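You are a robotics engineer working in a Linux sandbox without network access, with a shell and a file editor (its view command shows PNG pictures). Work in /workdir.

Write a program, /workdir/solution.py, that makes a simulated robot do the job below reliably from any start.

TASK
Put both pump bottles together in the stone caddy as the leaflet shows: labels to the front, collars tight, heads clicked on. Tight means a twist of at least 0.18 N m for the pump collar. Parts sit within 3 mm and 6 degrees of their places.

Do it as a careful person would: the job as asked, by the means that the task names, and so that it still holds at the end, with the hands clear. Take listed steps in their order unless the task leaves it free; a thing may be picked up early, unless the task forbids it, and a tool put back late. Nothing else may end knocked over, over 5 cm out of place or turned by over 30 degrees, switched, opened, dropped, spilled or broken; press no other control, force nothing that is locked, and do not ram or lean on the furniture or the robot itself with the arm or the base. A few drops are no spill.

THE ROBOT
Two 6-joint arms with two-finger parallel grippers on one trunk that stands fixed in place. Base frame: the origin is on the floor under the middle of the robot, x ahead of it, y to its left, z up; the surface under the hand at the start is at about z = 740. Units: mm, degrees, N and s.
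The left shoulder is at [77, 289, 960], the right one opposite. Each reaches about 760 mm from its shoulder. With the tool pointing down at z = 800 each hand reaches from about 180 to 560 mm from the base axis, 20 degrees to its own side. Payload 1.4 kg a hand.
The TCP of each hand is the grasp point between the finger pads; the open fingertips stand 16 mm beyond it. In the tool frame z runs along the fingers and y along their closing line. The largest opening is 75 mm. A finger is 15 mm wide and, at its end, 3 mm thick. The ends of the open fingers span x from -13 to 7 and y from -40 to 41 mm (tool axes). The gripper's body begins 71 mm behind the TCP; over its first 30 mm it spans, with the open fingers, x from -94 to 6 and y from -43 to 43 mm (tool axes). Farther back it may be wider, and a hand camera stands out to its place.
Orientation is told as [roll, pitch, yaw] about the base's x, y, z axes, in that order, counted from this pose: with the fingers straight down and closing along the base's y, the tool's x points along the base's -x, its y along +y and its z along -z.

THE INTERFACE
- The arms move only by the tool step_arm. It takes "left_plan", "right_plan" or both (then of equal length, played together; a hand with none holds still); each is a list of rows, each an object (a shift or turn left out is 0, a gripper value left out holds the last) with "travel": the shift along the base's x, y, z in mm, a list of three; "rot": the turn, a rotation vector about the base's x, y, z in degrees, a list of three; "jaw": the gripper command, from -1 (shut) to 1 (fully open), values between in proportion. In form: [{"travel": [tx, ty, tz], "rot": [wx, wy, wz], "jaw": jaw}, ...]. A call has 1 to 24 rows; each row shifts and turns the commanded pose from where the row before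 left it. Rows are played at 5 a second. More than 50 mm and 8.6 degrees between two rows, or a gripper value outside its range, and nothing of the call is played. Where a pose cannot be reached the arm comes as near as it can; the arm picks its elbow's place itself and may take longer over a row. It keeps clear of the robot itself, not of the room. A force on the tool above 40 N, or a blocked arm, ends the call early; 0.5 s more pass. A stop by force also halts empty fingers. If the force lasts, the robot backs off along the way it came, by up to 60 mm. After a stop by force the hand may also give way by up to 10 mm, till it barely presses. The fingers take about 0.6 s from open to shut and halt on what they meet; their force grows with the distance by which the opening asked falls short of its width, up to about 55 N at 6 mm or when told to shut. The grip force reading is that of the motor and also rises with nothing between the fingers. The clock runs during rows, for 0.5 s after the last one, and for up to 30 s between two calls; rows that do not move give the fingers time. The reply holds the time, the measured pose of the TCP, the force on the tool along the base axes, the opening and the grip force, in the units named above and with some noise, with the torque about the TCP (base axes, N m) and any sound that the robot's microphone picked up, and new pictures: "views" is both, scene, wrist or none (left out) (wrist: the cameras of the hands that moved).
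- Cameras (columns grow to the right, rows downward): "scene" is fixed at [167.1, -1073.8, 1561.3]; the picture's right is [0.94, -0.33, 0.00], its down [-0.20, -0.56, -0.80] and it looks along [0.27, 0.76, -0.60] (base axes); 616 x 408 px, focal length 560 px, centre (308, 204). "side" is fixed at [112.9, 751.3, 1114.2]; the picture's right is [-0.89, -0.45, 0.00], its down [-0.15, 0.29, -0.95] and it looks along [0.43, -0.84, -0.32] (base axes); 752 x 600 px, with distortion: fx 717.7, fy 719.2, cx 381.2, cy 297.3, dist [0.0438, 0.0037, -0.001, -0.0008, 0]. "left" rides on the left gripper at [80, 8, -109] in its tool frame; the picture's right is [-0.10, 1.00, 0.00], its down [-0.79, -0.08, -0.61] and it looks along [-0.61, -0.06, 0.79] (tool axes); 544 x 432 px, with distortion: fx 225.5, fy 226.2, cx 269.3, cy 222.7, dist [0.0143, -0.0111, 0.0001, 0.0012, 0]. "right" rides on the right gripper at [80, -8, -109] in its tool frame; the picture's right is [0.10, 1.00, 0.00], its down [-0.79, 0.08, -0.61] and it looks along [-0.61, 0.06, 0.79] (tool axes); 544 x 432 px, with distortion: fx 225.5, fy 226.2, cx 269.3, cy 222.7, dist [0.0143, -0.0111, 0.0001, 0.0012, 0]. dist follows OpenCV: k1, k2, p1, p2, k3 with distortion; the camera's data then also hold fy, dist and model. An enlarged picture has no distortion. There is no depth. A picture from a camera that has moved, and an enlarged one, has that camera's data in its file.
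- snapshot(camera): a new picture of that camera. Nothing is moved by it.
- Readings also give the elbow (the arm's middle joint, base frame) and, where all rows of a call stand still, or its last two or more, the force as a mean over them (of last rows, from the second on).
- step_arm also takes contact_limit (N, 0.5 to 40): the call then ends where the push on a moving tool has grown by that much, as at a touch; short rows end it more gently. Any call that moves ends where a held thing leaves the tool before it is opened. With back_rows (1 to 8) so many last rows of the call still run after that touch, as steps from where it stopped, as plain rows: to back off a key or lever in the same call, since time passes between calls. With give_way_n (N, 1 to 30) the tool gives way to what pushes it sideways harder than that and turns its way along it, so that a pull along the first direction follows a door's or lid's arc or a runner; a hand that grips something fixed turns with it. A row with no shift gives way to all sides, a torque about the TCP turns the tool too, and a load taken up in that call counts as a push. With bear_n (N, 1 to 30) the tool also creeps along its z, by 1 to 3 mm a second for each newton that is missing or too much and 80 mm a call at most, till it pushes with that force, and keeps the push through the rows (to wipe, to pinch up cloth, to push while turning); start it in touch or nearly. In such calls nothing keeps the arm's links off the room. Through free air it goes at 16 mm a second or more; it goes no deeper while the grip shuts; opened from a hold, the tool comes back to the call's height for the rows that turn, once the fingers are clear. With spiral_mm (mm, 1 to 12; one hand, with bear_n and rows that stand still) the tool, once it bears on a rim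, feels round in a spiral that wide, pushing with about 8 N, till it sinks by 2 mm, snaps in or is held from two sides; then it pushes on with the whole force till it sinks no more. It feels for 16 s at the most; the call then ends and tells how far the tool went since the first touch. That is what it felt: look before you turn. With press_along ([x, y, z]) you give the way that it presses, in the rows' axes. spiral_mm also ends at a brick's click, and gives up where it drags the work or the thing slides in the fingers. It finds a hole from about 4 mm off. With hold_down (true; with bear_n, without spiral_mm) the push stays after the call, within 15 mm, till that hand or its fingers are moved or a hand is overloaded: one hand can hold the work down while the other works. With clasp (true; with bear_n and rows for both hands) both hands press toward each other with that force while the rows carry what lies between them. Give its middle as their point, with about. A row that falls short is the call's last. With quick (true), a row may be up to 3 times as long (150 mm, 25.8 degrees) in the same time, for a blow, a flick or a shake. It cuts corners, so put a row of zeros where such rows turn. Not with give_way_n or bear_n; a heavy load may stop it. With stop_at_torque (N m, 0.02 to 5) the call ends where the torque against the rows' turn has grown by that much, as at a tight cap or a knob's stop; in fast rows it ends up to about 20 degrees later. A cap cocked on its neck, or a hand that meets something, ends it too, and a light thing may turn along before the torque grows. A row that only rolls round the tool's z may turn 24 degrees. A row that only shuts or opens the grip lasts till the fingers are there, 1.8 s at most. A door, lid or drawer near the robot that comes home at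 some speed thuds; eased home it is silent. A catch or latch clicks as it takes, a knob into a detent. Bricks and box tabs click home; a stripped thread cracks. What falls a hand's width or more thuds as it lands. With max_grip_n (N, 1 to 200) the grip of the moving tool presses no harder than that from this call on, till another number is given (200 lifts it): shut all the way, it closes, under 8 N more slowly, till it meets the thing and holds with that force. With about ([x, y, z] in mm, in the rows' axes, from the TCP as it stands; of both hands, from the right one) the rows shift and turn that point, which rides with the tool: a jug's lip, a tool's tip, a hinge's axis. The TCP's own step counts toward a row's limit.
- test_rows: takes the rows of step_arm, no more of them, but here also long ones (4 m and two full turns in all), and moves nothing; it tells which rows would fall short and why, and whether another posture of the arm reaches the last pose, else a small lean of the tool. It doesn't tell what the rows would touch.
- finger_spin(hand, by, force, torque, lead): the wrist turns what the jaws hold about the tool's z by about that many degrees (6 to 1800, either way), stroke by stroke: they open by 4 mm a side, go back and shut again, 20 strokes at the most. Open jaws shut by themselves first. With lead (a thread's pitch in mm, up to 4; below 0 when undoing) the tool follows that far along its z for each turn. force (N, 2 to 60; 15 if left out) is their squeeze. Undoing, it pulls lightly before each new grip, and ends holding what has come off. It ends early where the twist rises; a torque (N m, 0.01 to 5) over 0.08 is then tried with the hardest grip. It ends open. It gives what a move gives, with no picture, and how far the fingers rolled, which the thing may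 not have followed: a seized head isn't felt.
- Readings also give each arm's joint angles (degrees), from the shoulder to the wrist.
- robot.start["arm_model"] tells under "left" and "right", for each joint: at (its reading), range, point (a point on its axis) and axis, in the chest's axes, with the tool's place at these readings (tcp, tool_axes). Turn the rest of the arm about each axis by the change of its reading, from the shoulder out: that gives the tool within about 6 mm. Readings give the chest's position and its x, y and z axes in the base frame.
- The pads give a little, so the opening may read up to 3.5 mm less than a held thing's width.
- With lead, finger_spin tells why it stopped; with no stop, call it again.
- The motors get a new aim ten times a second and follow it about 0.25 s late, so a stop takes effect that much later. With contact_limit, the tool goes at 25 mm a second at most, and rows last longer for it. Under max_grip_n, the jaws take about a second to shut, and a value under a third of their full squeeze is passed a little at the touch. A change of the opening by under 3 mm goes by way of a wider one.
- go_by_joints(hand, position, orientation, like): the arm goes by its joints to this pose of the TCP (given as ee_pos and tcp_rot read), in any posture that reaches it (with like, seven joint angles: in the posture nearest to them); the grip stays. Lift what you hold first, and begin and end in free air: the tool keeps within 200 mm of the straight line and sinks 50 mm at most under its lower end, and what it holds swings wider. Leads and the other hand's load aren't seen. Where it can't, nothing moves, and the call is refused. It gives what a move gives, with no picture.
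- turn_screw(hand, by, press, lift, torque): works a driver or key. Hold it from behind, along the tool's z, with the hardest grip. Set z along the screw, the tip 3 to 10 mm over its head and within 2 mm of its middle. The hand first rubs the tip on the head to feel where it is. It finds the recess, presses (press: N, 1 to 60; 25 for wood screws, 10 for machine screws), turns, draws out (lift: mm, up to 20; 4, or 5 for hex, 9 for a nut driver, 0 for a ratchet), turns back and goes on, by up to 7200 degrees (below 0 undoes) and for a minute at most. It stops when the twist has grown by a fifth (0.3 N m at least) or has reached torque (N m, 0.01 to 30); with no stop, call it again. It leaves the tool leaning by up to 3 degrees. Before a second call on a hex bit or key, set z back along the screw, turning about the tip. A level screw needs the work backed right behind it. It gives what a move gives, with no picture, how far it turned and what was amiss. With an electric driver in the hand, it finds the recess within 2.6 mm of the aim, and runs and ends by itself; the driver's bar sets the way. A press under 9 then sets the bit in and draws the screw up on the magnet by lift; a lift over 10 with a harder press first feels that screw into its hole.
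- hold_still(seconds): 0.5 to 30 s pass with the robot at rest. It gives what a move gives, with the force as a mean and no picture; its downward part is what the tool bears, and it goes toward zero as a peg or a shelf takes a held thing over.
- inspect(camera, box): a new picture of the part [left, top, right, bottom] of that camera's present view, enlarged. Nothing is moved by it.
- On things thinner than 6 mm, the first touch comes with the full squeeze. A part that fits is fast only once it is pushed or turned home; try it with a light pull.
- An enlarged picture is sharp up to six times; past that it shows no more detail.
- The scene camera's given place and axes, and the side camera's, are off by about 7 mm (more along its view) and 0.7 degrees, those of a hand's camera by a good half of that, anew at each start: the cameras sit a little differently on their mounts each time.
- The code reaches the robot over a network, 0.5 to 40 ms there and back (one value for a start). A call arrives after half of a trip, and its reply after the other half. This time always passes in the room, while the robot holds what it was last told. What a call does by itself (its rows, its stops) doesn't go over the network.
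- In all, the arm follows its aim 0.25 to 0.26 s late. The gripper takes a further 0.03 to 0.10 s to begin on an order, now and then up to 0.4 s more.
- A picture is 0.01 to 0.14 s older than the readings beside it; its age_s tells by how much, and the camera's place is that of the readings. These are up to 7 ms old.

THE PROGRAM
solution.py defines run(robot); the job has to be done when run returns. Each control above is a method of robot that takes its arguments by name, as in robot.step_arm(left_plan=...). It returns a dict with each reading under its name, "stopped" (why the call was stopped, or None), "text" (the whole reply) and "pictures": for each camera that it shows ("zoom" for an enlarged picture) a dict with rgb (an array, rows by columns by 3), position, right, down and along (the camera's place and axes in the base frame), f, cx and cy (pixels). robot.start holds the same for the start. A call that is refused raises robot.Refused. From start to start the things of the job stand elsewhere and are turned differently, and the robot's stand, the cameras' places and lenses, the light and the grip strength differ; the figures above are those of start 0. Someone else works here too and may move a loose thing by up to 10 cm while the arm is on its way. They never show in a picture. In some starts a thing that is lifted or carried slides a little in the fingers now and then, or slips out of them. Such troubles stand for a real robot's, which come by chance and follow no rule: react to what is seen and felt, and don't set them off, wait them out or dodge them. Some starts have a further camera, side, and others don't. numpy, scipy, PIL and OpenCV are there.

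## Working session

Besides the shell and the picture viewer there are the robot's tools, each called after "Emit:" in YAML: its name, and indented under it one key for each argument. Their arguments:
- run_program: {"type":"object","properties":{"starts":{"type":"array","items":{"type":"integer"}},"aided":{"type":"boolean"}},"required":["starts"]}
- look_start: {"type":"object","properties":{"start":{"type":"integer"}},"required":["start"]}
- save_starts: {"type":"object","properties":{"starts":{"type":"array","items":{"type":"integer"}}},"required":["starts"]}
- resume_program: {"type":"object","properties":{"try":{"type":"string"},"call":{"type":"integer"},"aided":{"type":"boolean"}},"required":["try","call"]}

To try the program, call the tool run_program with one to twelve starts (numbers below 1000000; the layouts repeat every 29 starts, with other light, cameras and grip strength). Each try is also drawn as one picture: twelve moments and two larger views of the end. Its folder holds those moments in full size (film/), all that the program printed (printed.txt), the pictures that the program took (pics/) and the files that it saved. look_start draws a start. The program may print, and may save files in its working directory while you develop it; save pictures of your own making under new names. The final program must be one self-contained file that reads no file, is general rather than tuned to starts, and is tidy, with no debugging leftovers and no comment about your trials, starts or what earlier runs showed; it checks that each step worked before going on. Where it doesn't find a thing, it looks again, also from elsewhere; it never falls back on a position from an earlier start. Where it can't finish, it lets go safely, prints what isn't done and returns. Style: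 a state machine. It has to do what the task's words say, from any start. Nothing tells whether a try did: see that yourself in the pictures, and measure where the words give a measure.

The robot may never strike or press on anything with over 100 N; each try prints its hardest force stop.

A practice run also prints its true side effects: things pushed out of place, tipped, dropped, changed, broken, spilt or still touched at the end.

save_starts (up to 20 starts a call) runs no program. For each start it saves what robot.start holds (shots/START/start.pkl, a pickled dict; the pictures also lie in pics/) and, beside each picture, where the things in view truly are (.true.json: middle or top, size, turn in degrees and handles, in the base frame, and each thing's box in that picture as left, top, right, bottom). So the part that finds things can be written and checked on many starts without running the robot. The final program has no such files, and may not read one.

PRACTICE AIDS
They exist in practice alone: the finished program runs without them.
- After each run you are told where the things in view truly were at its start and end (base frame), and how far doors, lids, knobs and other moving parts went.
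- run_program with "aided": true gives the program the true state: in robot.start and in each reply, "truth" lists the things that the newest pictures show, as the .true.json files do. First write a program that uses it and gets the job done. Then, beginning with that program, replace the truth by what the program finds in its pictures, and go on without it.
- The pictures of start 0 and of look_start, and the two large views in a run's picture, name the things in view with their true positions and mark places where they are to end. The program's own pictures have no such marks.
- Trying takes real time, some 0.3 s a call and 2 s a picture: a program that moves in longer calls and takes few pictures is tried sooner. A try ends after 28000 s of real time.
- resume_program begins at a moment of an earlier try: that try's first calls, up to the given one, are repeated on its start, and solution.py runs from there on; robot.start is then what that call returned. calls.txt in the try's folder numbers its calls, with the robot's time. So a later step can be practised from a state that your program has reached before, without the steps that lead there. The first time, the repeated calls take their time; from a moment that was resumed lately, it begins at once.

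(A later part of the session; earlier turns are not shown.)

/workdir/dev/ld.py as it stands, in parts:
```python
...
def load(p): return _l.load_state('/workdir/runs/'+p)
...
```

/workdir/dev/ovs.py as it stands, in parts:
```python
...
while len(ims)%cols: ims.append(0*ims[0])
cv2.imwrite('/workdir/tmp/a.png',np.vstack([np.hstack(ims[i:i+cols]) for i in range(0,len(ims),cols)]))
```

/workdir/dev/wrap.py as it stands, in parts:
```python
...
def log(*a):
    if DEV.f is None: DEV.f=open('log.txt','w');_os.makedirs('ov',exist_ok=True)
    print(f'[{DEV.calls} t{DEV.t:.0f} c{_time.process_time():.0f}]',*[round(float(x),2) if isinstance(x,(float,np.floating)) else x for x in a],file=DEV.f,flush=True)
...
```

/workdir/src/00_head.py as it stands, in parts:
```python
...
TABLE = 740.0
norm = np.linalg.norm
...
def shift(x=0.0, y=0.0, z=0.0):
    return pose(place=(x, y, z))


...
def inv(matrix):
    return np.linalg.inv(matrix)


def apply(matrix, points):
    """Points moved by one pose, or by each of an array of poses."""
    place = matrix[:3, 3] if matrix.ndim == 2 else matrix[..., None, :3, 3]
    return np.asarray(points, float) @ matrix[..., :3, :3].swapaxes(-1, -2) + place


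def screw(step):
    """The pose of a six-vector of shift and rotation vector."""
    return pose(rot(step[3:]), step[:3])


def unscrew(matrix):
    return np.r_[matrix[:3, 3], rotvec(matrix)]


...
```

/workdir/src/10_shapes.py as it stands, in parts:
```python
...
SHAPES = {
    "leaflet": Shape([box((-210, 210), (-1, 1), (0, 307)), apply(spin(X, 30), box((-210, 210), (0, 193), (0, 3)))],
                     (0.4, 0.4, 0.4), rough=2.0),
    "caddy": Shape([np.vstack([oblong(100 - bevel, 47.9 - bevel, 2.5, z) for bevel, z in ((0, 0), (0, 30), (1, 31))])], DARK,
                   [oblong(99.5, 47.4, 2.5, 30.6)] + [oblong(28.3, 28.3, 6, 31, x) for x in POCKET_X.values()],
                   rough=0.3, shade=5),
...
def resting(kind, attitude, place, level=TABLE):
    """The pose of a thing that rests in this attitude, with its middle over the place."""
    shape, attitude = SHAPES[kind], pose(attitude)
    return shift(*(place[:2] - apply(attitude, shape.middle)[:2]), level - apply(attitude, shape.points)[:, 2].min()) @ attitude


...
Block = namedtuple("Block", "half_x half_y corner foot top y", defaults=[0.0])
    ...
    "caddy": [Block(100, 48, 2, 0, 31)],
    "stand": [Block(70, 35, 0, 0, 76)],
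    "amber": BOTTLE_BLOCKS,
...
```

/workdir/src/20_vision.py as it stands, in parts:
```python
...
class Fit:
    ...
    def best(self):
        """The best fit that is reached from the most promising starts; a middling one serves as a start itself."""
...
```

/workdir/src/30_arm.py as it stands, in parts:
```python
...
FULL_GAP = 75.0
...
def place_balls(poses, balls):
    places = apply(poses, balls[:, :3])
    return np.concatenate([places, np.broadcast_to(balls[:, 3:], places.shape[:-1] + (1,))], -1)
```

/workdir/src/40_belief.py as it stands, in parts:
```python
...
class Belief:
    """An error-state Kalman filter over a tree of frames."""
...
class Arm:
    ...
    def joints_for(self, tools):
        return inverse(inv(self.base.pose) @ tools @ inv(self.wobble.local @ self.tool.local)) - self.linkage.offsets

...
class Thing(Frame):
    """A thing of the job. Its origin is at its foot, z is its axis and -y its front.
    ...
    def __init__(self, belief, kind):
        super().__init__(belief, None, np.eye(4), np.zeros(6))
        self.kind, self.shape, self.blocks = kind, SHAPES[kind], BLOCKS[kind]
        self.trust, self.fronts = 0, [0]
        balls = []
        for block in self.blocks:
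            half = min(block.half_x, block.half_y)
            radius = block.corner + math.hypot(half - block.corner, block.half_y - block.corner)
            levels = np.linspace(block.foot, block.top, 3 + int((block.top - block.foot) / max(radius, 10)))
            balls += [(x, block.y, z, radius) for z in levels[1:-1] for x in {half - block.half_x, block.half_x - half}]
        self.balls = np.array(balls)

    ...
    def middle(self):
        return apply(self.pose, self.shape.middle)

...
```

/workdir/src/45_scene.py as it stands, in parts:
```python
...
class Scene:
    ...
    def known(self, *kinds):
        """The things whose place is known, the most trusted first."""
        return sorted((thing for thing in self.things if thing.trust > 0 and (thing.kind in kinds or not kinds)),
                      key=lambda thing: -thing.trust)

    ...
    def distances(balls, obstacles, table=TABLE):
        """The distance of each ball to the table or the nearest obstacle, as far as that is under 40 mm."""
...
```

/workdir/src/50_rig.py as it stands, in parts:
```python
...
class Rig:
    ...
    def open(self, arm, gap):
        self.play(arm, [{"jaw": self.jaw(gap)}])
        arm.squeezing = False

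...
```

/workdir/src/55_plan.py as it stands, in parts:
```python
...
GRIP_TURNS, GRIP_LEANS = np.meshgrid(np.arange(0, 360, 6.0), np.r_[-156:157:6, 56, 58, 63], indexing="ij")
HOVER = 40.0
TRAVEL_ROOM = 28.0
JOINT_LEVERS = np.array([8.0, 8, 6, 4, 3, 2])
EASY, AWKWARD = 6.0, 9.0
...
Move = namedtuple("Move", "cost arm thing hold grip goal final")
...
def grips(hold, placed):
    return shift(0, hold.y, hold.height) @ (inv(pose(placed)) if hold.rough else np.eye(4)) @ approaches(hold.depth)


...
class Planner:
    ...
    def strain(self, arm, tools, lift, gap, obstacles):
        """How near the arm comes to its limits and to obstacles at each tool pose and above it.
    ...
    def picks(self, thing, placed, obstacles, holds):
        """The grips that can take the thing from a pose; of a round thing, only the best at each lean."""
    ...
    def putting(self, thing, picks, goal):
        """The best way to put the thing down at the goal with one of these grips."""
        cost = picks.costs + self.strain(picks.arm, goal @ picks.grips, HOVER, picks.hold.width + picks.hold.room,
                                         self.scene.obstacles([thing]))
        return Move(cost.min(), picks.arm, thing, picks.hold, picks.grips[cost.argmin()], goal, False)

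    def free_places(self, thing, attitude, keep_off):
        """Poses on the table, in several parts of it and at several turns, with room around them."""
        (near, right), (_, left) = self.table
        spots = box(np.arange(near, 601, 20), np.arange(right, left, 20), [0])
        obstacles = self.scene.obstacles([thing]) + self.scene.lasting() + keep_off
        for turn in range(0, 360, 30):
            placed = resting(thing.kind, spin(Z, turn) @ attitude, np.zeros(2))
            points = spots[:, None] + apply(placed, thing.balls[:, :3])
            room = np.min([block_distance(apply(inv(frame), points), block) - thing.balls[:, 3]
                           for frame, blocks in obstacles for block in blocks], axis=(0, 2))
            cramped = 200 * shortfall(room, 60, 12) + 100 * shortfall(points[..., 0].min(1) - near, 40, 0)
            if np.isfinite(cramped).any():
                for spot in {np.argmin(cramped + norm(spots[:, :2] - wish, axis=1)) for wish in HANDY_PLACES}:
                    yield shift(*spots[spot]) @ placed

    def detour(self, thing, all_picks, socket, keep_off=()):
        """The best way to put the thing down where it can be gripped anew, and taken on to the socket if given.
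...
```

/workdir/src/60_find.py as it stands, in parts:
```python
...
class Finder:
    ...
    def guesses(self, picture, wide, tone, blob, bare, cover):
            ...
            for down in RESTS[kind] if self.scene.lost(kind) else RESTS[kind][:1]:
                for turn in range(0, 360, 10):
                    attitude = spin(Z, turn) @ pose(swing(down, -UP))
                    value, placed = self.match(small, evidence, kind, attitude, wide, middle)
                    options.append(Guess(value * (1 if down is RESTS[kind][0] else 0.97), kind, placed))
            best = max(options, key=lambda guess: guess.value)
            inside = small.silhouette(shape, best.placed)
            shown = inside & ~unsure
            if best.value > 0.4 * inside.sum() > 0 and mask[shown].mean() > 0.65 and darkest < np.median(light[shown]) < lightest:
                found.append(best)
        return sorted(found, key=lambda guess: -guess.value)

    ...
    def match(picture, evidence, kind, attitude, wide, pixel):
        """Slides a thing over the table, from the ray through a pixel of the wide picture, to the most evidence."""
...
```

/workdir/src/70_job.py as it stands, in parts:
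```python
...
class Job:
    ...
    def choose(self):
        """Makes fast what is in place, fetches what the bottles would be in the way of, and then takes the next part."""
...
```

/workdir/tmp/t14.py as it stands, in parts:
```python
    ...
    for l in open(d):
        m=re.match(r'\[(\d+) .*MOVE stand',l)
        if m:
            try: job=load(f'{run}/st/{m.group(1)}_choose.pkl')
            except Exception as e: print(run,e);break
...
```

```bash
cd /workdir && W=200 dev/R 032_start1004 185 215 | head -50; echo; W=200 dev/R 026_start6 135 153 | head -30; echo;  grep -n "MOVE stand\|SETBACK" runs/030_start36/log.txt runs/030_start30/log.txt runs/031_start35/log.txt | cut -c1-230
```

```text
[185 t153 c47] left 12 rows [ 0. -0.1 -5.4] -> [598.2 36.5 861.3] F [ 0.4 -0.4 1. ] T [0.0, 0.05, -0.02] gap 31.8 55.2 
[186 t154 c47] left 1 rows [0 0 0] -> [598.2 35.2 861. ] F [-1.6 0.8 0.7] T [0.0, 0.08, 0.03] gap 45.5 0.1 
[187 t155 c47] left 4 rows [ 0.4 0.1 40.1] -> [599.1 36. 900.4] F [ 0.4 -0.8 -1.6] T [-0.01, 0.01, -0.04] gap 45.5 0.1 
[187 t155 c47] == confirm
[190 t155 c47] fit 91 left caddy m0.63 s0.24 x0 step [ 0. 0.1 0. -0. 0.1 -0.1] scale 3.2
[190 t155 c47] caddy at [601.5 -13.5 755.8] tilt 0.2 yaw -93.6 TRUE d=[ 1.5 -1.5 -0.2] tilt 0 yaw -94.0
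[190 t155 c47] fit 92 scene caddy m0.91 s0.26 x0 step [ 0.1 0. -0.1 -0. 0.1 0. ] scale 2.5
[190 t155 c47] caddy at [601.4 -13.5 755.8] tilt 0.2 yaw -93.6 TRUE d=[ 1.4 -1.5 -0.2] tilt 0 yaw -94.0
[190 t155 c47] fit 93 side caddy m1.00 s0.58 x0 step [ 1.2 -0.6 0.8 -0.1 -0. 0.1] scale 3.9
[190 t155 c47] caddy at [601.4 -13.5 755.8] tilt 0.2 yaw -93.5 TRUE d=[ 1.4 -1.5 -0.2] tilt 0 yaw -94.0
[190 t155 c47] fit 94 left amber m0.90 s0.55 x1 step [-0.9 -0.1 0.1 0. 0.5 -2.8] scale 3.8
[190 t155 c47] fit 95 scene amber m1.00 s0.12 x0 step [ 0.2 -0.1 -0.2 0. 0. 0.6] scale 2.7
[190 t155 c47] fit 96 side amber m0.92 s0.63 x0 step [-0.4 -0. -0.3 -0. 0. 1.6] scale 3.8
[190 t155 c47] fit 97 left amber m0.90 s0.55 x1 step [-0.9 -0.1 0.1 0. 0.5 -2.8] scale 3.8
[190 t155 c47] amber at [604.8 38.5 802.3] tilt 0.5 yaw -96.2 TRUE d=[ 1.8 -0.5 0.3] tilt 0 yaw -94.0
[190 t155 c47] fit 98 scene amber m1.00 s0.12 x1 step [ 0.6 -0.5 -0.5 -0.2 0. 1.1] scale 2.7
[190 t155 c47] amber at [604.4 38.6 802.2] tilt 0.6 yaw -95.1 TRUE d=[ 1.4 -0.4 0.2] tilt 0 yaw -94.0
[190 t155 c47] fit 99 side amber m0.91 s0.67 x2 step [ 4. -1.1 1.6 -0. -0.3 1.6] scale 3.8
[190 t155 c47] amber at [604.5 38.4 802. ] tilt 0.3 yaw -93.6 TRUE d=[ 1.5 -0.6 -0. ] tilt 0 yaw -94.0
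[190 t155 c47] LETTERS amber side 0.5
[190 t155 c47] SEAT amber [-0.2 -0.3 -0.3 -0.1 0.2 -0.1] tilt 0.2 False
[190 t155 c47] == choose
[190 t155 c48] MOVE stand green right hold 0 cost 3.76 final False lean 42.0 from [ 433. -308. 778.] to [ 675. -268.] pick [ -1. 14. 140. -13. -0. -4.]
[190 t155 c48] == approach
[191 t160 c48] left 14 rows [-364.4 294.8 101.8] -> [ 233.4 328.8 1002.3] F [ 2.9 -1.7 2.4] T [-0.02, 0.01, -0.05] gap 45.5 0.0 
[192 t162 c48] right 7 rows [ 191.4 22.1 -150.5] -> [ 425.3 -308.1 853.3] F [-0.9 0. 1.5] T [0.03, 0.05, -0.03] gap 66.6 0.1 
[193 t162 c48] fit 100 right stand m1.00 s0.90 x1 step [ 0.4 -0.4 -1.3 0.2 0.1 0.1] scale 2.6
[193 t162 c48] stand at [ 433. -307.4 777.9] tilt 0.1 yaw 90.4 TRUE d=[ 4. -0.4 -0.1] tilt 0 yaw -90.0
[194 t163 c48] right 2 rows [ 0.6 0.3 -13.4] -> [ 425.2 -309.1 838.9] F [-0.1 -0.2 2.3] T [-0.02, 0.08, 0.03] gap 66.6 0.1 
[195 t163 c48] fit 101 right stand m1.00 s1.00 x4 step [-0.7 -0. -0.8 0.3 0.1 -0.2] scale 2.7
[195 t163 c48] stand at [ 432.9 -307.6 777.9] tilt 0.2 yaw 90.3 TRUE d=[ 3.9 -0.6 -0.1] tilt 0 yaw -90.0
[196 t164 c48] right 2 rows [ 0.6 -0.1 -8.4] -> [ 426.5 -309.4 830.5] F [0.2 0.8 2.2] T [-0.01, 0.05, -0.07] gap 66.6 0.0 
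[197 t165 c48] right 3 rows [ 0.1 0.3 -16.7] -> [ 426.4 -309.1 814.3] F [-0.3 0. 2.5] T [-0.01, 0.05, -0.04] gap 66.6 0.1 
[198 t165 c48] fit 102 right stand m0.99 s0.93 x1 step [-0.1 0.2 -0.4 0.3 0. -0. ] scale 2.7
[198 t165 c48] stand at [ 432.7 -307.6 777.9] tilt 0.2 yaw 90.3 TRUE d=[ 3.7 -0.6 -0.1] tilt 0 yaw -90.0
[199 t166 c48] right 1 rows [ 0.1 0.1 -3.4] -> [ 426.4 -309.2 811.6] F [ 0.4 -0.2 1.4] T [0.0, 0.04, -0.03] gap 66.6 0.2 
[200 t166 c48] right 1 rows [ 0.1 0.2 -0.4] -> [ 426.8 -309.2 810.7] F [0.8 0.1 0.4] T [-0.02, 0.05, -0.01] gap 66.6 0.0 
[200 t166 c48] == grasp
[201 t168 c48] right 1 rows [0 0 0] {'max_grip_n': 200} -> [ 427. -308.5 810.8] F [-0.9 -1. 0.9] T [0.1, 0.09, 0.05] gap 49.9 54.2 
[202 t170 c48] right 5 rows [ 9.8 -0.1 7.7] -> [ 427.7 -307.9 811.5] F [ 1.5 -0.3 -4.2] T [0.07, 0.08, 0.02] gap 49.9 54.5 
[203 t171 c48] right 4 rows [-0.1 0.1 39.5] -> [ 425.8 -308.4 849.5] F [ 0.7 -0.1 -6.4] T [0.01, -0.01, 0.01] gap 49.9 53.9 
[204 t171 c48] fit 103 right stand m0.99 s0.92 x2 step [ 0.8 -2.4 0.8 -0.1 -0. 0.3] scale 2.5
[204 t171 c48] stand at [ 432.4 -307.4 817.6] tilt 0.4 yaw 90.6 TRUE d=[ 4.4 -0.4 2.6] tilt 0 yaw -90.0
[204 t171 c48] == carry
[205 t174 c49] right 11 rows [244.7 40.2 3.5] -> [ 644.9 -279.9 897. ] F [6.1 0.5 0.9] T [0.0, 0.04, 0.01] gap 0.0 42.2 STOP stopped in row 11 (right hand): the held thing left the tool; the commanded
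[205 t174 c49] SETBACK carry the right arm was stopped: stopped in row 11 (right hand): the held thing left the tool; the commanded pose is now the measured one
[205 t174 c49] == recover
[207 t175 c49] right 1 rows [0 0 0] -> [ 644.9 -280.2 896.9] F [ 0.4 0.4 -0.4] T [-0.01, -0.03, -0.03] gap 0.0 42.2 
[208 t176 c49] right 1 rows [0 0 0] -> [ 644.9 -280.2 896.8] F [ 1.4 0.1 -0.1] T [0.02, 0.03, -0.02] gap 11.8 0.2 
[209 t177 c49] right 4 rows [-0. -0.3 39.8] -> [ 644.8 -280.5 936. ] F [ 0.1 -0.1 -1.5] T [-0.01, -0.07, -0.02] gap 11.8 0.0 

[137 t110 c27] fit 75 right caddy m1.00 s0.43 x1 step [-0.7 0.5 0.4 0. 0.1 -0. ] scale 2.5
[137 t110 c27] caddy at [ 485.1 -125.9 755.8] tilt 0.2 yaw -169.8 TRUE d=[-4.9 8.1 -0.2] tilt 0 yaw -170.0
[137 t110 c27] fit 76 scene caddy m0.99 s0.35 x0 step [ 0. -0.2 -0.3 0.1 0. -0. ] scale 2.5
[137 t110 c27] caddy at [ 485.1 -125.9 755.8] tilt 0.2 yaw -169.8 TRUE d=[-4.9 8.1 -0.2] tilt 0 yaw -170.0
[137 t110 c27] fit 77 side caddy m1.00 s0.45 x0 step [ 1.1 1.6 1. 0. 0. -0.1] scale 3.8
[137 t110 c27] caddy at [ 485.1 -125.9 755.8] tilt 0.2 yaw -169.8 TRUE d=[-4.9 8.1 -0.2] tilt 0 yaw -170.0
[137 t110 c27] fit 78 right amber m0.95 s0.73 x0 step [ 0.2 -0. 0.4 -0.4 -0.1 -0.4] scale 2.6
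[137 t110 c27] fit 79 scene amber m0.96 s0.18 x0 step [-0.2 -0.4 -0.5 -0. 0.3 0.9] scale 2.6
[137 t110 c27] fit 80 side amber m0.89 s0.64 x0 step [-0. -0.6 -0.1 -0.1 -0.1 0.1] scale 3.8
[137 t110 c27] fit 81 right amber m0.95 s0.73 x0 step [ 0.2 -0. 0.4 -0.4 -0.1 -0.4] scale 2.6
[137 t110 c27] amber at [ 536.3 -116.7 802.3] tilt 0.3 yaw -170.2 TRUE d=[-4.7 8.3 0.3] tilt 0 yaw -171.0
[137 t110 c27] fit 82 scene amber m0.96 s0.18 x1 step [ 0.1 -1. -1.7 0.3 0.1 0.3] scale 2.6
[137 t110 c27] amber at [ 536.2 -116.6 802.3] tilt 0.2 yaw -169.8 TRUE d=[-4.8 8.4 0.3] tilt 0 yaw -171.0
[137 t110 c27] fit 83 side amber m0.88 s0.65 x0 step [ 0. -0.2 -0. 0.1 0. -0. ] scale 3.8
[137 t110 c27] amber at [ 536.2 -116.5 802.3] tilt 0.1 yaw -169.8 TRUE d=[-4.8 8.5 0.3] tilt 0 yaw -171.0
[137 t110 c27] SEAT amber [ 0.2 -0.3 0.1 -0.2 -0. -0. ] tilt 0.23 False
[137 t110 c27] == choose
[137 t110 c27] MOVE stand green right hold 0 cost 0.03 final False lean 24.0 from [ 420. -311. 778.] to [ 619. -308.] pick [ -4. 17. 124. 13. -3. -3.]
[137 t110 c27] == approach
[138 t114 c27] right 12 rows [-121.5 -190.5 -38.5] -> [ 417.2 -316.3 862.3] F [ 3.2 -0.1 0. ] T [0.05, 0.02, 0.03] gap 66.5 0.1 
[139 t114 c27] fit 84 right stand m1.00 s1.00 x1 step [-1.4 0. -0. -0.2 0.1 -0.3] scale 2.6
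[139 t114 c27] stand at [ 419.6 -312.3 778. ] tilt 0.1 yaw 90.1 TRUE d=[-1.4 4.7 0. ] tilt 0 yaw -90.0
[140 t115 c27] right 2 rows [ 0.5 -1.7 -12.4] -> [ 418.1 -318.2 850.9] F [-0.9 -0.4 0.3] T [0.04, 0.02, 0.04] gap 66.5 0.0 
[141 t115 c28] fit 85 right stand m1.00 s0.94 x1 step [-0. 0.3 -0.2 0. -0. 0. ] scale 2.7
[141 t115 c28] stand at [ 419.5 -312.3 778. ] tilt 0.0 yaw 90.1 TRUE d=[-1.5 4.7 -0. ] tilt 0 yaw -90.0
[142 t116 c28] right 2 rows [ 0.1 -0.3 -8.9] -> [ 418.2 -319.4 841.8] F [-2.3 1.2 0.9] T [0.04, 0.03, -0.03] gap 66.5 0.0 
[143 t117 c28] right 1 rows [ 0.1 0.2 -0.4] -> [ 418.3 -318.6 841.2] F [ 0.1 0. -0.2] T [-0.01, 0.05, 0.0] gap 66.5 0.1 
[144 t118 c28] right 3 rows [ 0.2 -0.1 -17.1] -> [ 419.4 -319.3 824.7] F [-0.2 1.4 0.5] T [-0.01, 0.0, 0.02] gap 66.5 0.0 
[145 t118 c28] fit 86 right stand m1.00 s0.88 x0 step [ 0.2 -0. 0.1 0.1 -0. 0.1] scale 2.6
[145 t118 c28] stand at [ 419.6 -312.2 778. ] tilt 0.0 yaw 90.1 TRUE d=[-1.4 4.8 0. ] tilt 0 yaw -90.0

runs/030_start36/log.txt:164:[86 t67 c38] MOVE stand green right hold 0 cost 13.47 final False lean 30.0 from [ 622. -371.  778.] to [ 374. -255.] pick [-8. 54. 65. 30. -5. -7.]
runs/030_start36/log.txt:188:[102 t89 c38] MOVE stand green right hold 0 cost 0.0 final False lean 21.71 from [ 629. -370.  815.] to [ 374. -255.] pick [-8. 51. 61. 37. -5. -7.]
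runs/030_start36/log.txt:339:[185 t185 c48] MOVE stand amber right hold 0 cost 0.15 final False lean 30.0 from [ 373. -255.  778.] to [ 621. -372.] pick [ 11.   4. 142.   2.   4.  10.]
runs/030_start36/log.txt:359:[197 t198 c49] MOVE stand amber right hold 0 cost 0.0 final False lean 17.91 from [ 380. -255.  815.] to [ 374. -255.] pick [ 11.  -2. 138.  13.   5.   9.]
runs/030_start36/log.txt:472:[255 t267 c57] MOVE stand green right hold 0 cost 0.1 final False lean 24.0 from [ 375. -254.  778.] to [ 621. -372.] pick [ 10.   8. 136.  10.   3.  10.]
runs/030_start30/log.txt:130:[64 t36 c29] MOVE stand green right hold 0 cost 14.57 final False lean 30.0 from [ 623. -413.  778.] to [ 473. -342.] pick [-12.  57.  59.  33.  -4. -14.]
runs/030_start30/log.txt:285:[145 t131 c38] MOVE stand amber right hold 0 cost 0.15 final False lean 30.0 from [ 468. -344.  778.] to [ 618. -415.] pick [ -6.  23. 118.   7.  -2. -10.]
runs/030_start30/log.txt:308:[160 t145 c38] MOVE stand amber right hold 0 cost 0.0 final False lean 22.39 from [ 472. -345.  817.] to [ 493. -402.] pick [ -6.  18. 114.  16.  -2.  -9.]
runs/030_start30/log.txt:393:[200 t185 c42] MOVE stand green right hold 0 cost 0.15 final False lean 30.0 from [ 492. -401.  778.] to [ 618. -414.] pick [-14.  29. 108.  11.  -5. -16.]
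runs/031_start35/log.txt:135:[67 t35 c29] MOVE stand amber right hold 0 cost 17.7 final False lean 30.0 from [ 618. -317.  778.] to [ 421. -319.] pick [-2. 53. 67. 29. -2. -2.]
runs/031_start35/log.txt:156:[80 t52 c29] MOVE stand amber right hold 0 cost 0.0 final False lean 15.4 from [ 632. -317.  816.] to [ 421. -319.] pick [-2. 51. 60. 38. -3. -3.]
runs/031_start35/log.txt:277:[145 t119 c36] MOVE stand green right hold 0 cost 0.15 final False lean 30.0 from [ 424. -319.  778.] to [ 616. -316.] pick [ -4.  15. 129.   4.  -4.  -4.]
runs/031_start35/log.txt:302:[161 t134 c37] MOVE stand green right hold 0 cost 0.15 final False lean 30.0 from [ 622. -317.  819.] to [ 616. -316.] pick [-3. 44. 75. 23. -3. -3.]
```

```bash
cd /workdir && cat src/00_head.py | sed -n 1,112p && cat dev/ld.py && sed -n 1,98p src/30_arm.py
```

```text
"""Assembles the two pump bottles in the stone caddy, step by step as the leaflet shows.

The outlines of the things are fitted to enlarged pictures. A Kalman filter gathers these fits
into one belief about the things, the cameras and the errors of both arms; all moves are planned
in that belief. The job itself is the state machine at the end of the file.

Units are mm, degrees, N and s. A pose is a 4x4 matrix in the robot's base frame.
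"""
import contextlib
import copy
import functools
import itertools
import math
from collections import Counter, namedtuple

import cv2
import numpy as np
from scipy.sparse.csgraph import dijkstra
from scipy.spatial import ConvexHull
from scipy.spatial.transform import Rotation

cv2.setNumThreads(1)

# ---------------------------------------------------------------------------- geometry

X, Y, Z = range(3)
UP = np.array([0.0, 0.0, 1.0])
DEG = math.pi / 180
TABLE = 740.0
norm = np.linalg.norm


def unit(v):
    v = np.asarray(v, float)
    return v / np.maximum(norm(v, axis=-1, keepdims=True), 1e-12)


def pose(turn=np.eye(3), place=(0, 0, 0)):
    matrix = np.eye(4)
    matrix[:3, :3] = turn[:3, :3]
    matrix[:3, 3] = place
    return matrix


def shift(x=0.0, y=0.0, z=0.0):
    return pose(place=(x, y, z))


def spin(axis, degrees):
    """The turn about a coordinate axis, for one angle or an array of them."""
    a, b = (axis + 1) % 3, (axis + 2) % 3
    matrix = np.zeros(np.shape(degrees) + (4, 4)) + np.eye(4)
    matrix[..., a, a] = matrix[..., b, b] = np.cos(np.radians(degrees))
    matrix[..., b, a] = np.sin(np.radians(degrees))
    matrix[..., a, b] = -matrix[..., b, a]
    return matrix


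def rot(vector):
    return cv2.Rodrigues(np.asarray(vector, float) * DEG)[0]


def rotvec(matrix):
    return Rotation.from_matrix(matrix[..., :3, :3]).as_rotvec(degrees=True)


def inv(matrix):
    return np.linalg.inv(matrix)


def apply(matrix, points):
    """Points moved by one pose, or by each of an array of poses."""
    place = matrix[:3, 3] if matrix.ndim == 2 else matrix[..., None, :3, 3]
    return np.asarray(points, float) @ matrix[..., :3, :3].swapaxes(-1, -2) + place


def screw(step):
    """The pose of a six-vector of shift and rotation vector."""
    return pose(rot(step[3:]), step[:3])


def unscrew(matrix):
    return np.r_[matrix[:3, 3], rotvec(matrix)]


def carried(local):
    """Takes a small step of a frame to the step of a frame that rides on it at the given pose."""
    back = local[:3, :3].T
    x, y, z = local[:3, 3] * DEG
    matrix = np.zeros((6, 6))
    matrix[:3, :3] = matrix[3:, 3:] = back
    matrix[:3, 3:] = back @ [[0, z, -y], [-z, 0, x], [y, -x, 0]]
    return matrix


def angle(a, b):
    return np.degrees(np.arccos(np.clip((unit(a) * unit(b)).sum(-1), -1, 1)))


def swing(a, b):
    """The shortest rotation that takes direction a to direction b."""
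    return rot(unit(np.cross(a, b)) * angle(a, b))


def wrap(degrees):
    return (degrees + 180) % 360 - 180


def heading(vector):
    return math.degrees(math.atan2(vector[1], vector[0]))


from dev.lib import *
import dev.lib as _l, pickle as _pickle
_l._pickle=_pickle
class Spy: pass
_l.Spy=Spy
exec(open('/workdir/dev/state.py').read(),_l.__dict__)
def load(p): return _l.load_state('/workdir/runs/'+p)
import glob as _glob
@functools.lru_cache
def _picmap(run):
    ns=[int(l.split()[0]) for l in open(f'/workdir/runs/{run}/calls.txt') if 'inspect' in l or 'snapshot' in l]
    fs=sorted((f for f in _glob.glob(f'/workdir/runs/{run}/pics/*.png') if '/000_' not in f),key=lambda f:int(f.split('/')[-1].split('_')[0]))
    return {n:f[:-4] for n,f in zip(ns,fs)}
def picfile(run,n): return _picmap(run).get(n)
def picof(job,run,n,cam=None):
    import json
    f=picfile(run,n);d=json.load(open(f+'.json'));d['rgb']=cv2.imread(f+'.png')[...,::-1]
    if cam is None:
        cams=job.scene.fixed_cameras;cam=min(cams,key=lambda c:norm(c.pose[:3,3]-d['position']))
        if norm(cam.pose[:3,3]-d['position'])>80:
            import re
            nm=[m.group(1) for l in open(f'/workdir/runs/{run}/log.txt') for m in [re.match(r'\[(?:%d|%d|%d) .* fit \d+ (left|right) '%(n,n+1,n+2),l)] if m][0]
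            cam=[a.camera for a in job.scene.arms if a.name==nm][0]
    for a in job.scene.arms:
        if cam is a.camera: a.follow(camera_pose(d)@inv(a.mount))
    return Picture(cam,d)
def drawfit(fit):
    im=fit.picture.rgb[...,::-1].copy();t=fit.trace
    for p,o,f in zip(t.pixels,t.outer,fit.found): cv2.circle(im,tuple(int(v) for v in np.round(p)),1,(0,255,0) if f and o else (255,255,0) if f else (0,0,255) if o else (255,0,255),-1)
    return im
# ---------------------------------------------------------------------------- kinematics

HANDS = ("left", "right")
SIDE = {"left": 1, "right": -1}
SHOULDER = {"left": np.array([60.0, 300.0, 960.0]), "right": np.array([60.0, -300.0, 960.0])}
UPPER_ARM, FOREARM, WRIST, SHOULDER_OFFSET, FOREARM_BEND = 264.0, 252.24, 74.0, 20.0, 13.76
WRIST_TO_TCP = np.array([44.0, 0.0, 166.3])
LOWEST = np.array([-148.0, -88.0, 20.0, -88.0, -88.0, -118.0])
HIGHEST = np.array([148.0, 118.0, 175.0, 88.0, 88.0, 118.0])
WRIST_STOP = 90.0
STIFFNESS = np.array([300.0, 300, 300, 20, 20, 20])  # N m per radian
TOOL_DOWN = spin(Y, 180)


def links(joints):
    """The poses of upper arm, forearm, wrist and tool, seen from the shoulder, for one posture or many."""
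    upper = spin(Z, joints[..., 0]) @ shift(x=SHOULDER_OFFSET) @ spin(Y, joints[..., 1])
    forearm = upper @ shift(z=UPPER_ARM) @ spin(Y, joints[..., 2] - FOREARM_BEND)
    wrist = forearm @ shift(z=FOREARM) @ spin(Y, joints[..., 3] + FOREARM_BEND)
    tool = wrist @ shift(z=WRIST) @ spin(X, joints[..., 4]) @ spin(Z, joints[..., 5]) @ shift(*WRIST_TO_TCP)
    return upper, forearm, wrist, tool


def forward(joints):
    return links(joints)[-1]


def inverse(tools):
    """Joint angles for tool poses seen from the shoulder. Beyond reach the elbow comes out under its range."""
    turn = tools[..., :3, :3]
    wrist = tools[..., :3, 3] - turn @ WRIST_TO_TCP
    bearing = np.arctan2(wrist[..., 1], wrist[..., 0])
    cos, sin = np.cos(bearing)[..., None], np.sin(bearing)[..., None]
    outward, across = cos * turn[..., 0, :] + sin * turn[..., 1, :], cos * turn[..., 1, :] - sin * turn[..., 0, :]
    pitch = np.arctan2(outward[..., 2], turn[..., 2, 2]) % (2 * math.pi)
    out = np.hypot(wrist[..., 0], wrist[..., 1]) - SHOULDER_OFFSET - WRIST * np.sin(pitch)
    high = wrist[..., 2] - WRIST * np.cos(pitch)
    stretch = (out ** 2 + high ** 2 - UPPER_ARM ** 2 - FOREARM ** 2) / (2 * UPPER_ARM * FOREARM)
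    bend = np.arccos(np.clip(stretch, -1, 1))
    upper = np.arctan2(out, high) - np.arctan2(FOREARM * np.sin(bend), UPPER_ARM + FOREARM * np.cos(bend))
    elbow = bend + FOREARM_BEND * DEG - np.maximum(stretch - 1, 0)
    sideways, roll = -np.arcsin(np.clip(across[..., 2], -1, 1)), np.arctan2(across[..., 0], across[..., 1])
    return np.degrees(np.stack([bearing, upper, elbow, pitch - upper - elbow, sideways, roll], -1))


def yielding(joints, force, point):
    """How far the soft joints give way to an upward force at a point seen from the shoulder."""
    steps = forward(joints + 0.01 * np.eye(6)) @ inv(forward(joints))
    levers = (apply(steps, [point])[:, 0, 2] - point[2]) / (10 * DEG)
    return np.degrees(force * levers / STIFFNESS)


# Sections of a finger: z, x of its sloping edge, thickness. Its straight edge is at FINGER_FRONT.
FINGER = np.array([[16, -6, 2.5], [-12, -31, 6.5], [-27, -45, 13], [-40, -60, 19], [-51, -94, 24], [-68, -94, 24]])
FINGER_FRONT = 6.0
PAD = np.array([-1.5, 0.0, 8.0])
FULL_GAP = 75.0
TIP_BALLS = 16
LINK_BALLS = [np.array([(0, 0, z, 48.0) for z in np.linspace(0, UPPER_ARM, 6)]),
              np.array([(0, 0, z, 45.0) for z in np.linspace(50, FOREARM, 5)]),
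              np.array([(50, 0, 0, 45.0), (50, 0, WRIST, 45.0)])]


@functools.lru_cache
def hand_balls(gap):
    """Balls (x, y, z, radius) in the tool frame that fill the fingers, the gripper and its camera.

    They are the more generous the farther they lie from the pads, where the pose is known best.
    The first TIP_BALLS of them are the fingertips.
    """
    balls = []
    for z in (14.5, 9, 3, -4, -12, -22, -33, -45, -58):
        back, thick = (np.interp(-z, -FINGER[:, 0], FINGER[:, k]) for k in (1, 2))
        count = 2 + int((FINGER_FRONT - back - thick) / max(14, 1.3 * thick))
        for x in np.linspace(back + thick / 2, FINGER_FRONT - thick / 2, count):
            balls += [(x, side * (gap + thick) / 2, z, thick / 2) for side in (-1, 1)]
    balls += [(-88, side * (gap / 2 + y), -58, 8) for side in (-1, 1) for y in (5, 19)]
    balls += [(x, y, -78, 15) for x in (-84, -58, -31, -5) for y in (-32, -11, 11, 32)]
    balls += [(-44, 0, z, 30) for z in (-105, -135, -165)] + [(-83, 0, -98, 18)]
    balls += [(x, 0, -120, 12) for x in (0, 20, 40, 60)]
    balls += [(88 + x, y, z - 120, 7.5) for x, z in ((8, 1), (-1, 8), (-8, -1), (1, -8)) for y in (-13, 0, 13)]
    balls = np.array(balls, float)
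    balls[:, 3] += 0.025 * norm(balls[:, [0, 2]] - PAD[[0, 2]], axis=1)
    return balls


def aloft(tools, height):
    """Tool poses drawn back upwards, as steeply as open fingers can slide off what is between them."""
    closing, raised = tools[..., :3, Y], np.array(tools)
    raised[..., :3, 3] += height * unit(UP - closing * closing[..., 2:])
    return raised


def place_balls(poses, balls):
    places = apply(poses, balls[:, :3])
    return np.concatenate([places, np.broadcast_to(balls[:, 3:], places.shape[:-1] + (1,))], -1)
```

```bash
cd /workdir && export OMP_NUM_THREADS=1 OPENBLAS_NUM_THREADS=1 && cat > tmp/s.py <<'EOF'
from dev.sub import *
sub('src/55_plan.py','''        """The best way to put the thing down at the goal with one of these grips."""
        cost = picks.costs + self.strain(picks.arm, goal @ picks.grips, HOVER, picks.hold.width + picks.hold.room,
                                         self.scene.obstacles([thing]))
        return Move(cost.min(), picks.arm, thing, picks.hold, picks.grips[cost.argmin()], goal, False)
''','''        """The best way to put the thing down at the goal with one of these grips.

        The stand is heavy for its grip, so its way should be short and close to the table.
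        """
        arm, hold, all_grips, cost = picks
        cost = cost + self.strain(arm, goal @ all_grips, HOVER, hold.width + hold.room, self.scene.obstacles([thing]))
        grip = all_grips[cost.argmin()]
        if thing.kind == "stand" and cost.min() < np.inf:
            cost += norm(unscrew(inv(goal) @ thing.pose)) / 200 + EASY * (self.skim(arm, thing, grip, goal) is None)
        return Move(cost.min(), arm, thing, hold, grip, goal, False)

    def skim(self, arm, thing, grip, goal):
        """Postures that take a thing straight to the goal just above the table; None if that way is not free."""
        start, end = (placed @ shift(*thing.shape.middle) for placed in (thing.pose, goal))
        middles = [start @ screw(part * unscrew(inv(start) @ end)) for part in np.linspace(0, 1, 16)]
        way = np.array([resting(thing.kind, middle, middle[:3, 3], TABLE + SKIM) for middle in middles])
        obstacles = self.scene.obstacles([thing])
        room = self.scene.distances(place_balls(way, thing.balls), obstacles, 0).min(1)
        able = self.strain(arm, way @ grip, 0, FULL_GAP, obstacles).max() < np.inf
        return arm.joints_for(way @ grip) if able and room.min() > min(10, room[0] - 1, room[-1] - 1) else None
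''','HOVER = 40.0\n','HOVER, SKIM = 40.0, 15.0\n')
sub('src/10_shapes.py','"stand": [Block(70, 35, 0, 0, 76)],','"stand": [Block(70, 17.5, 0, 0, 76, y) for y in (-17.5, 17.5)],')
sub('src/40_belief.py','''            balls += [(x, block.y, z, radius) for z in levels[1:-1] for x in {half - block.half_x, block.half_x - half}]
''','''            along = np.linspace(half - block.half_x, block.half_x - half, round(block.half_x / half))
            balls += [(x, block.y, z, radius) for z in levels[1:-1] for x in along]
''')
sub('src/60_find.py','''            if best.value > 0.4 * inside.sum() > 0 and mask[shown].mean() > 0.65 and darkest < np.median(light[shown]) < lightest:
''','''            filled = best.value > 0.4 * inside.sum() and mask[shown].sum() > 0.65 * shown.sum()
            if filled and darkest < np.median(light[shown]) < lightest:
''')
EOF
python -m tmp.s && cat > tmp/t15.py <<'EOF'
from dev.ld import *
import re,glob,sys,time
ims=[]
def top(job,goal,title):
    im=np.full((400,520,3),255,np.uint8)
    P=lambda p:np.c_[200-p[:,1]*0.45,400-(p[:,0]-150)*0.45].round().astype(np.int32)
    for t in job.scene.known():
        cv2.polylines(im,[cv2.convexHull(P(apply(t.pose,t.shape.points)))],True,(0,0,0),1)
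    if goal is not None: cv2.polylines(im,[cv2.convexHull(P(apply(goal,SHAPES['stand'].points)))],True,(0,0,255),1)
    cv2.putText(im,title,(5,390),0,0.5,(255,0,0));ims.append(im)
for run in sys.argv[1:]:
    for l in open(f'runs/{run}/log.txt'):
        m=re.match(r'\[(\d+) .*MOVE stand',l)
        if m:
            job=load(f'{run}/st/{m.group(1)}_choose.pkl')
            for t in job.scene.things:
                f=Thing(Belief(),t.kind);t.balls,t.blocks=f.balls,f.blocks
            t0=time.time();job.choose();mv=job.move
            sk=mv.thing.kind=='stand' and job.planner.skim(mv.arm,mv.thing,mv.grip,mv.goal) is not None
            print(run,int(run.split('start')[1])%29,mv.thing.kind,round(mv.cost,1),mv.thing.middle.round(),mv.goal[:2,3].round(),unscrew(inv(mv.thing.pose)@mv.goal).round(),'skim',sk,round(time.time()-t0,1),'s')
            top(job,mv.goal if mv.thing.kind=='stand' else None,f'{run} {sk}');break
while len(ims)%3: ims.append(0*ims[0])
cv2.imwrite('tmp/a.png',np.vstack([np.hstack(ims[i:i+3]) for i in range(0,len(ims),3)]))
EOF
python -m tmp.t15 029_start27 030_start30 030_start36 030_start39 031_start35 031_start44 031_start47 032_start1004 032_start1000
```

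```text
029_start27 27 stand 10.9 [ 570. -209.  778.] [ 443. -286.] [-77. 127.  -0.   0.  -0.  30.] skim True 6.7 s
030_start30 1 stand 15.5 [ 623. -413.  778.] [ 493. -322.] [ 92. 130.  -0.   0.   0.  30.] skim True 2.0 s
030_start36 7 stand 14.1 [ 622. -371.  778.] [ 454. -435.] [-64. 168.   0.   0.   0. -90.] skim True 7.2 s
030_start39 10 stand 10.5 [ 617. -217.  778.] [ 590. -410.] [-193.   27.    0.   -0.   -0.   -0.] skim True 1.8 s
031_start35 6 stand 17.8 [ 618. -317.  778.] [ 481. -359.] [-43. 137.   0.   0.  -0. -30.] skim True 1.8 s
031_start44 15 stand 18.4 [ 675. -419.  778.] [ 552. -559.] [-140.  123.    0.    0.   -0.    0.] skim True 1.6 s
031_start47 18 stand 14.3 [ 672. -270.  778.] [ 475. -290.] [-21. 198.  -0.  -0.  -0.  30.] skim False 1.7 s
032_start1004 18 stand 14.5 [ 673. -268.  778.] [ 475. -268.] [  0. 198.   0.   0.  -0.  60.] skim False 1.8 s
032_start1000 14 stand 12.2 [ 563. -361.  778.] [ 427. -256.] [106. 136.   0.   0.  -0.  30.] skim False 5.9 s
```

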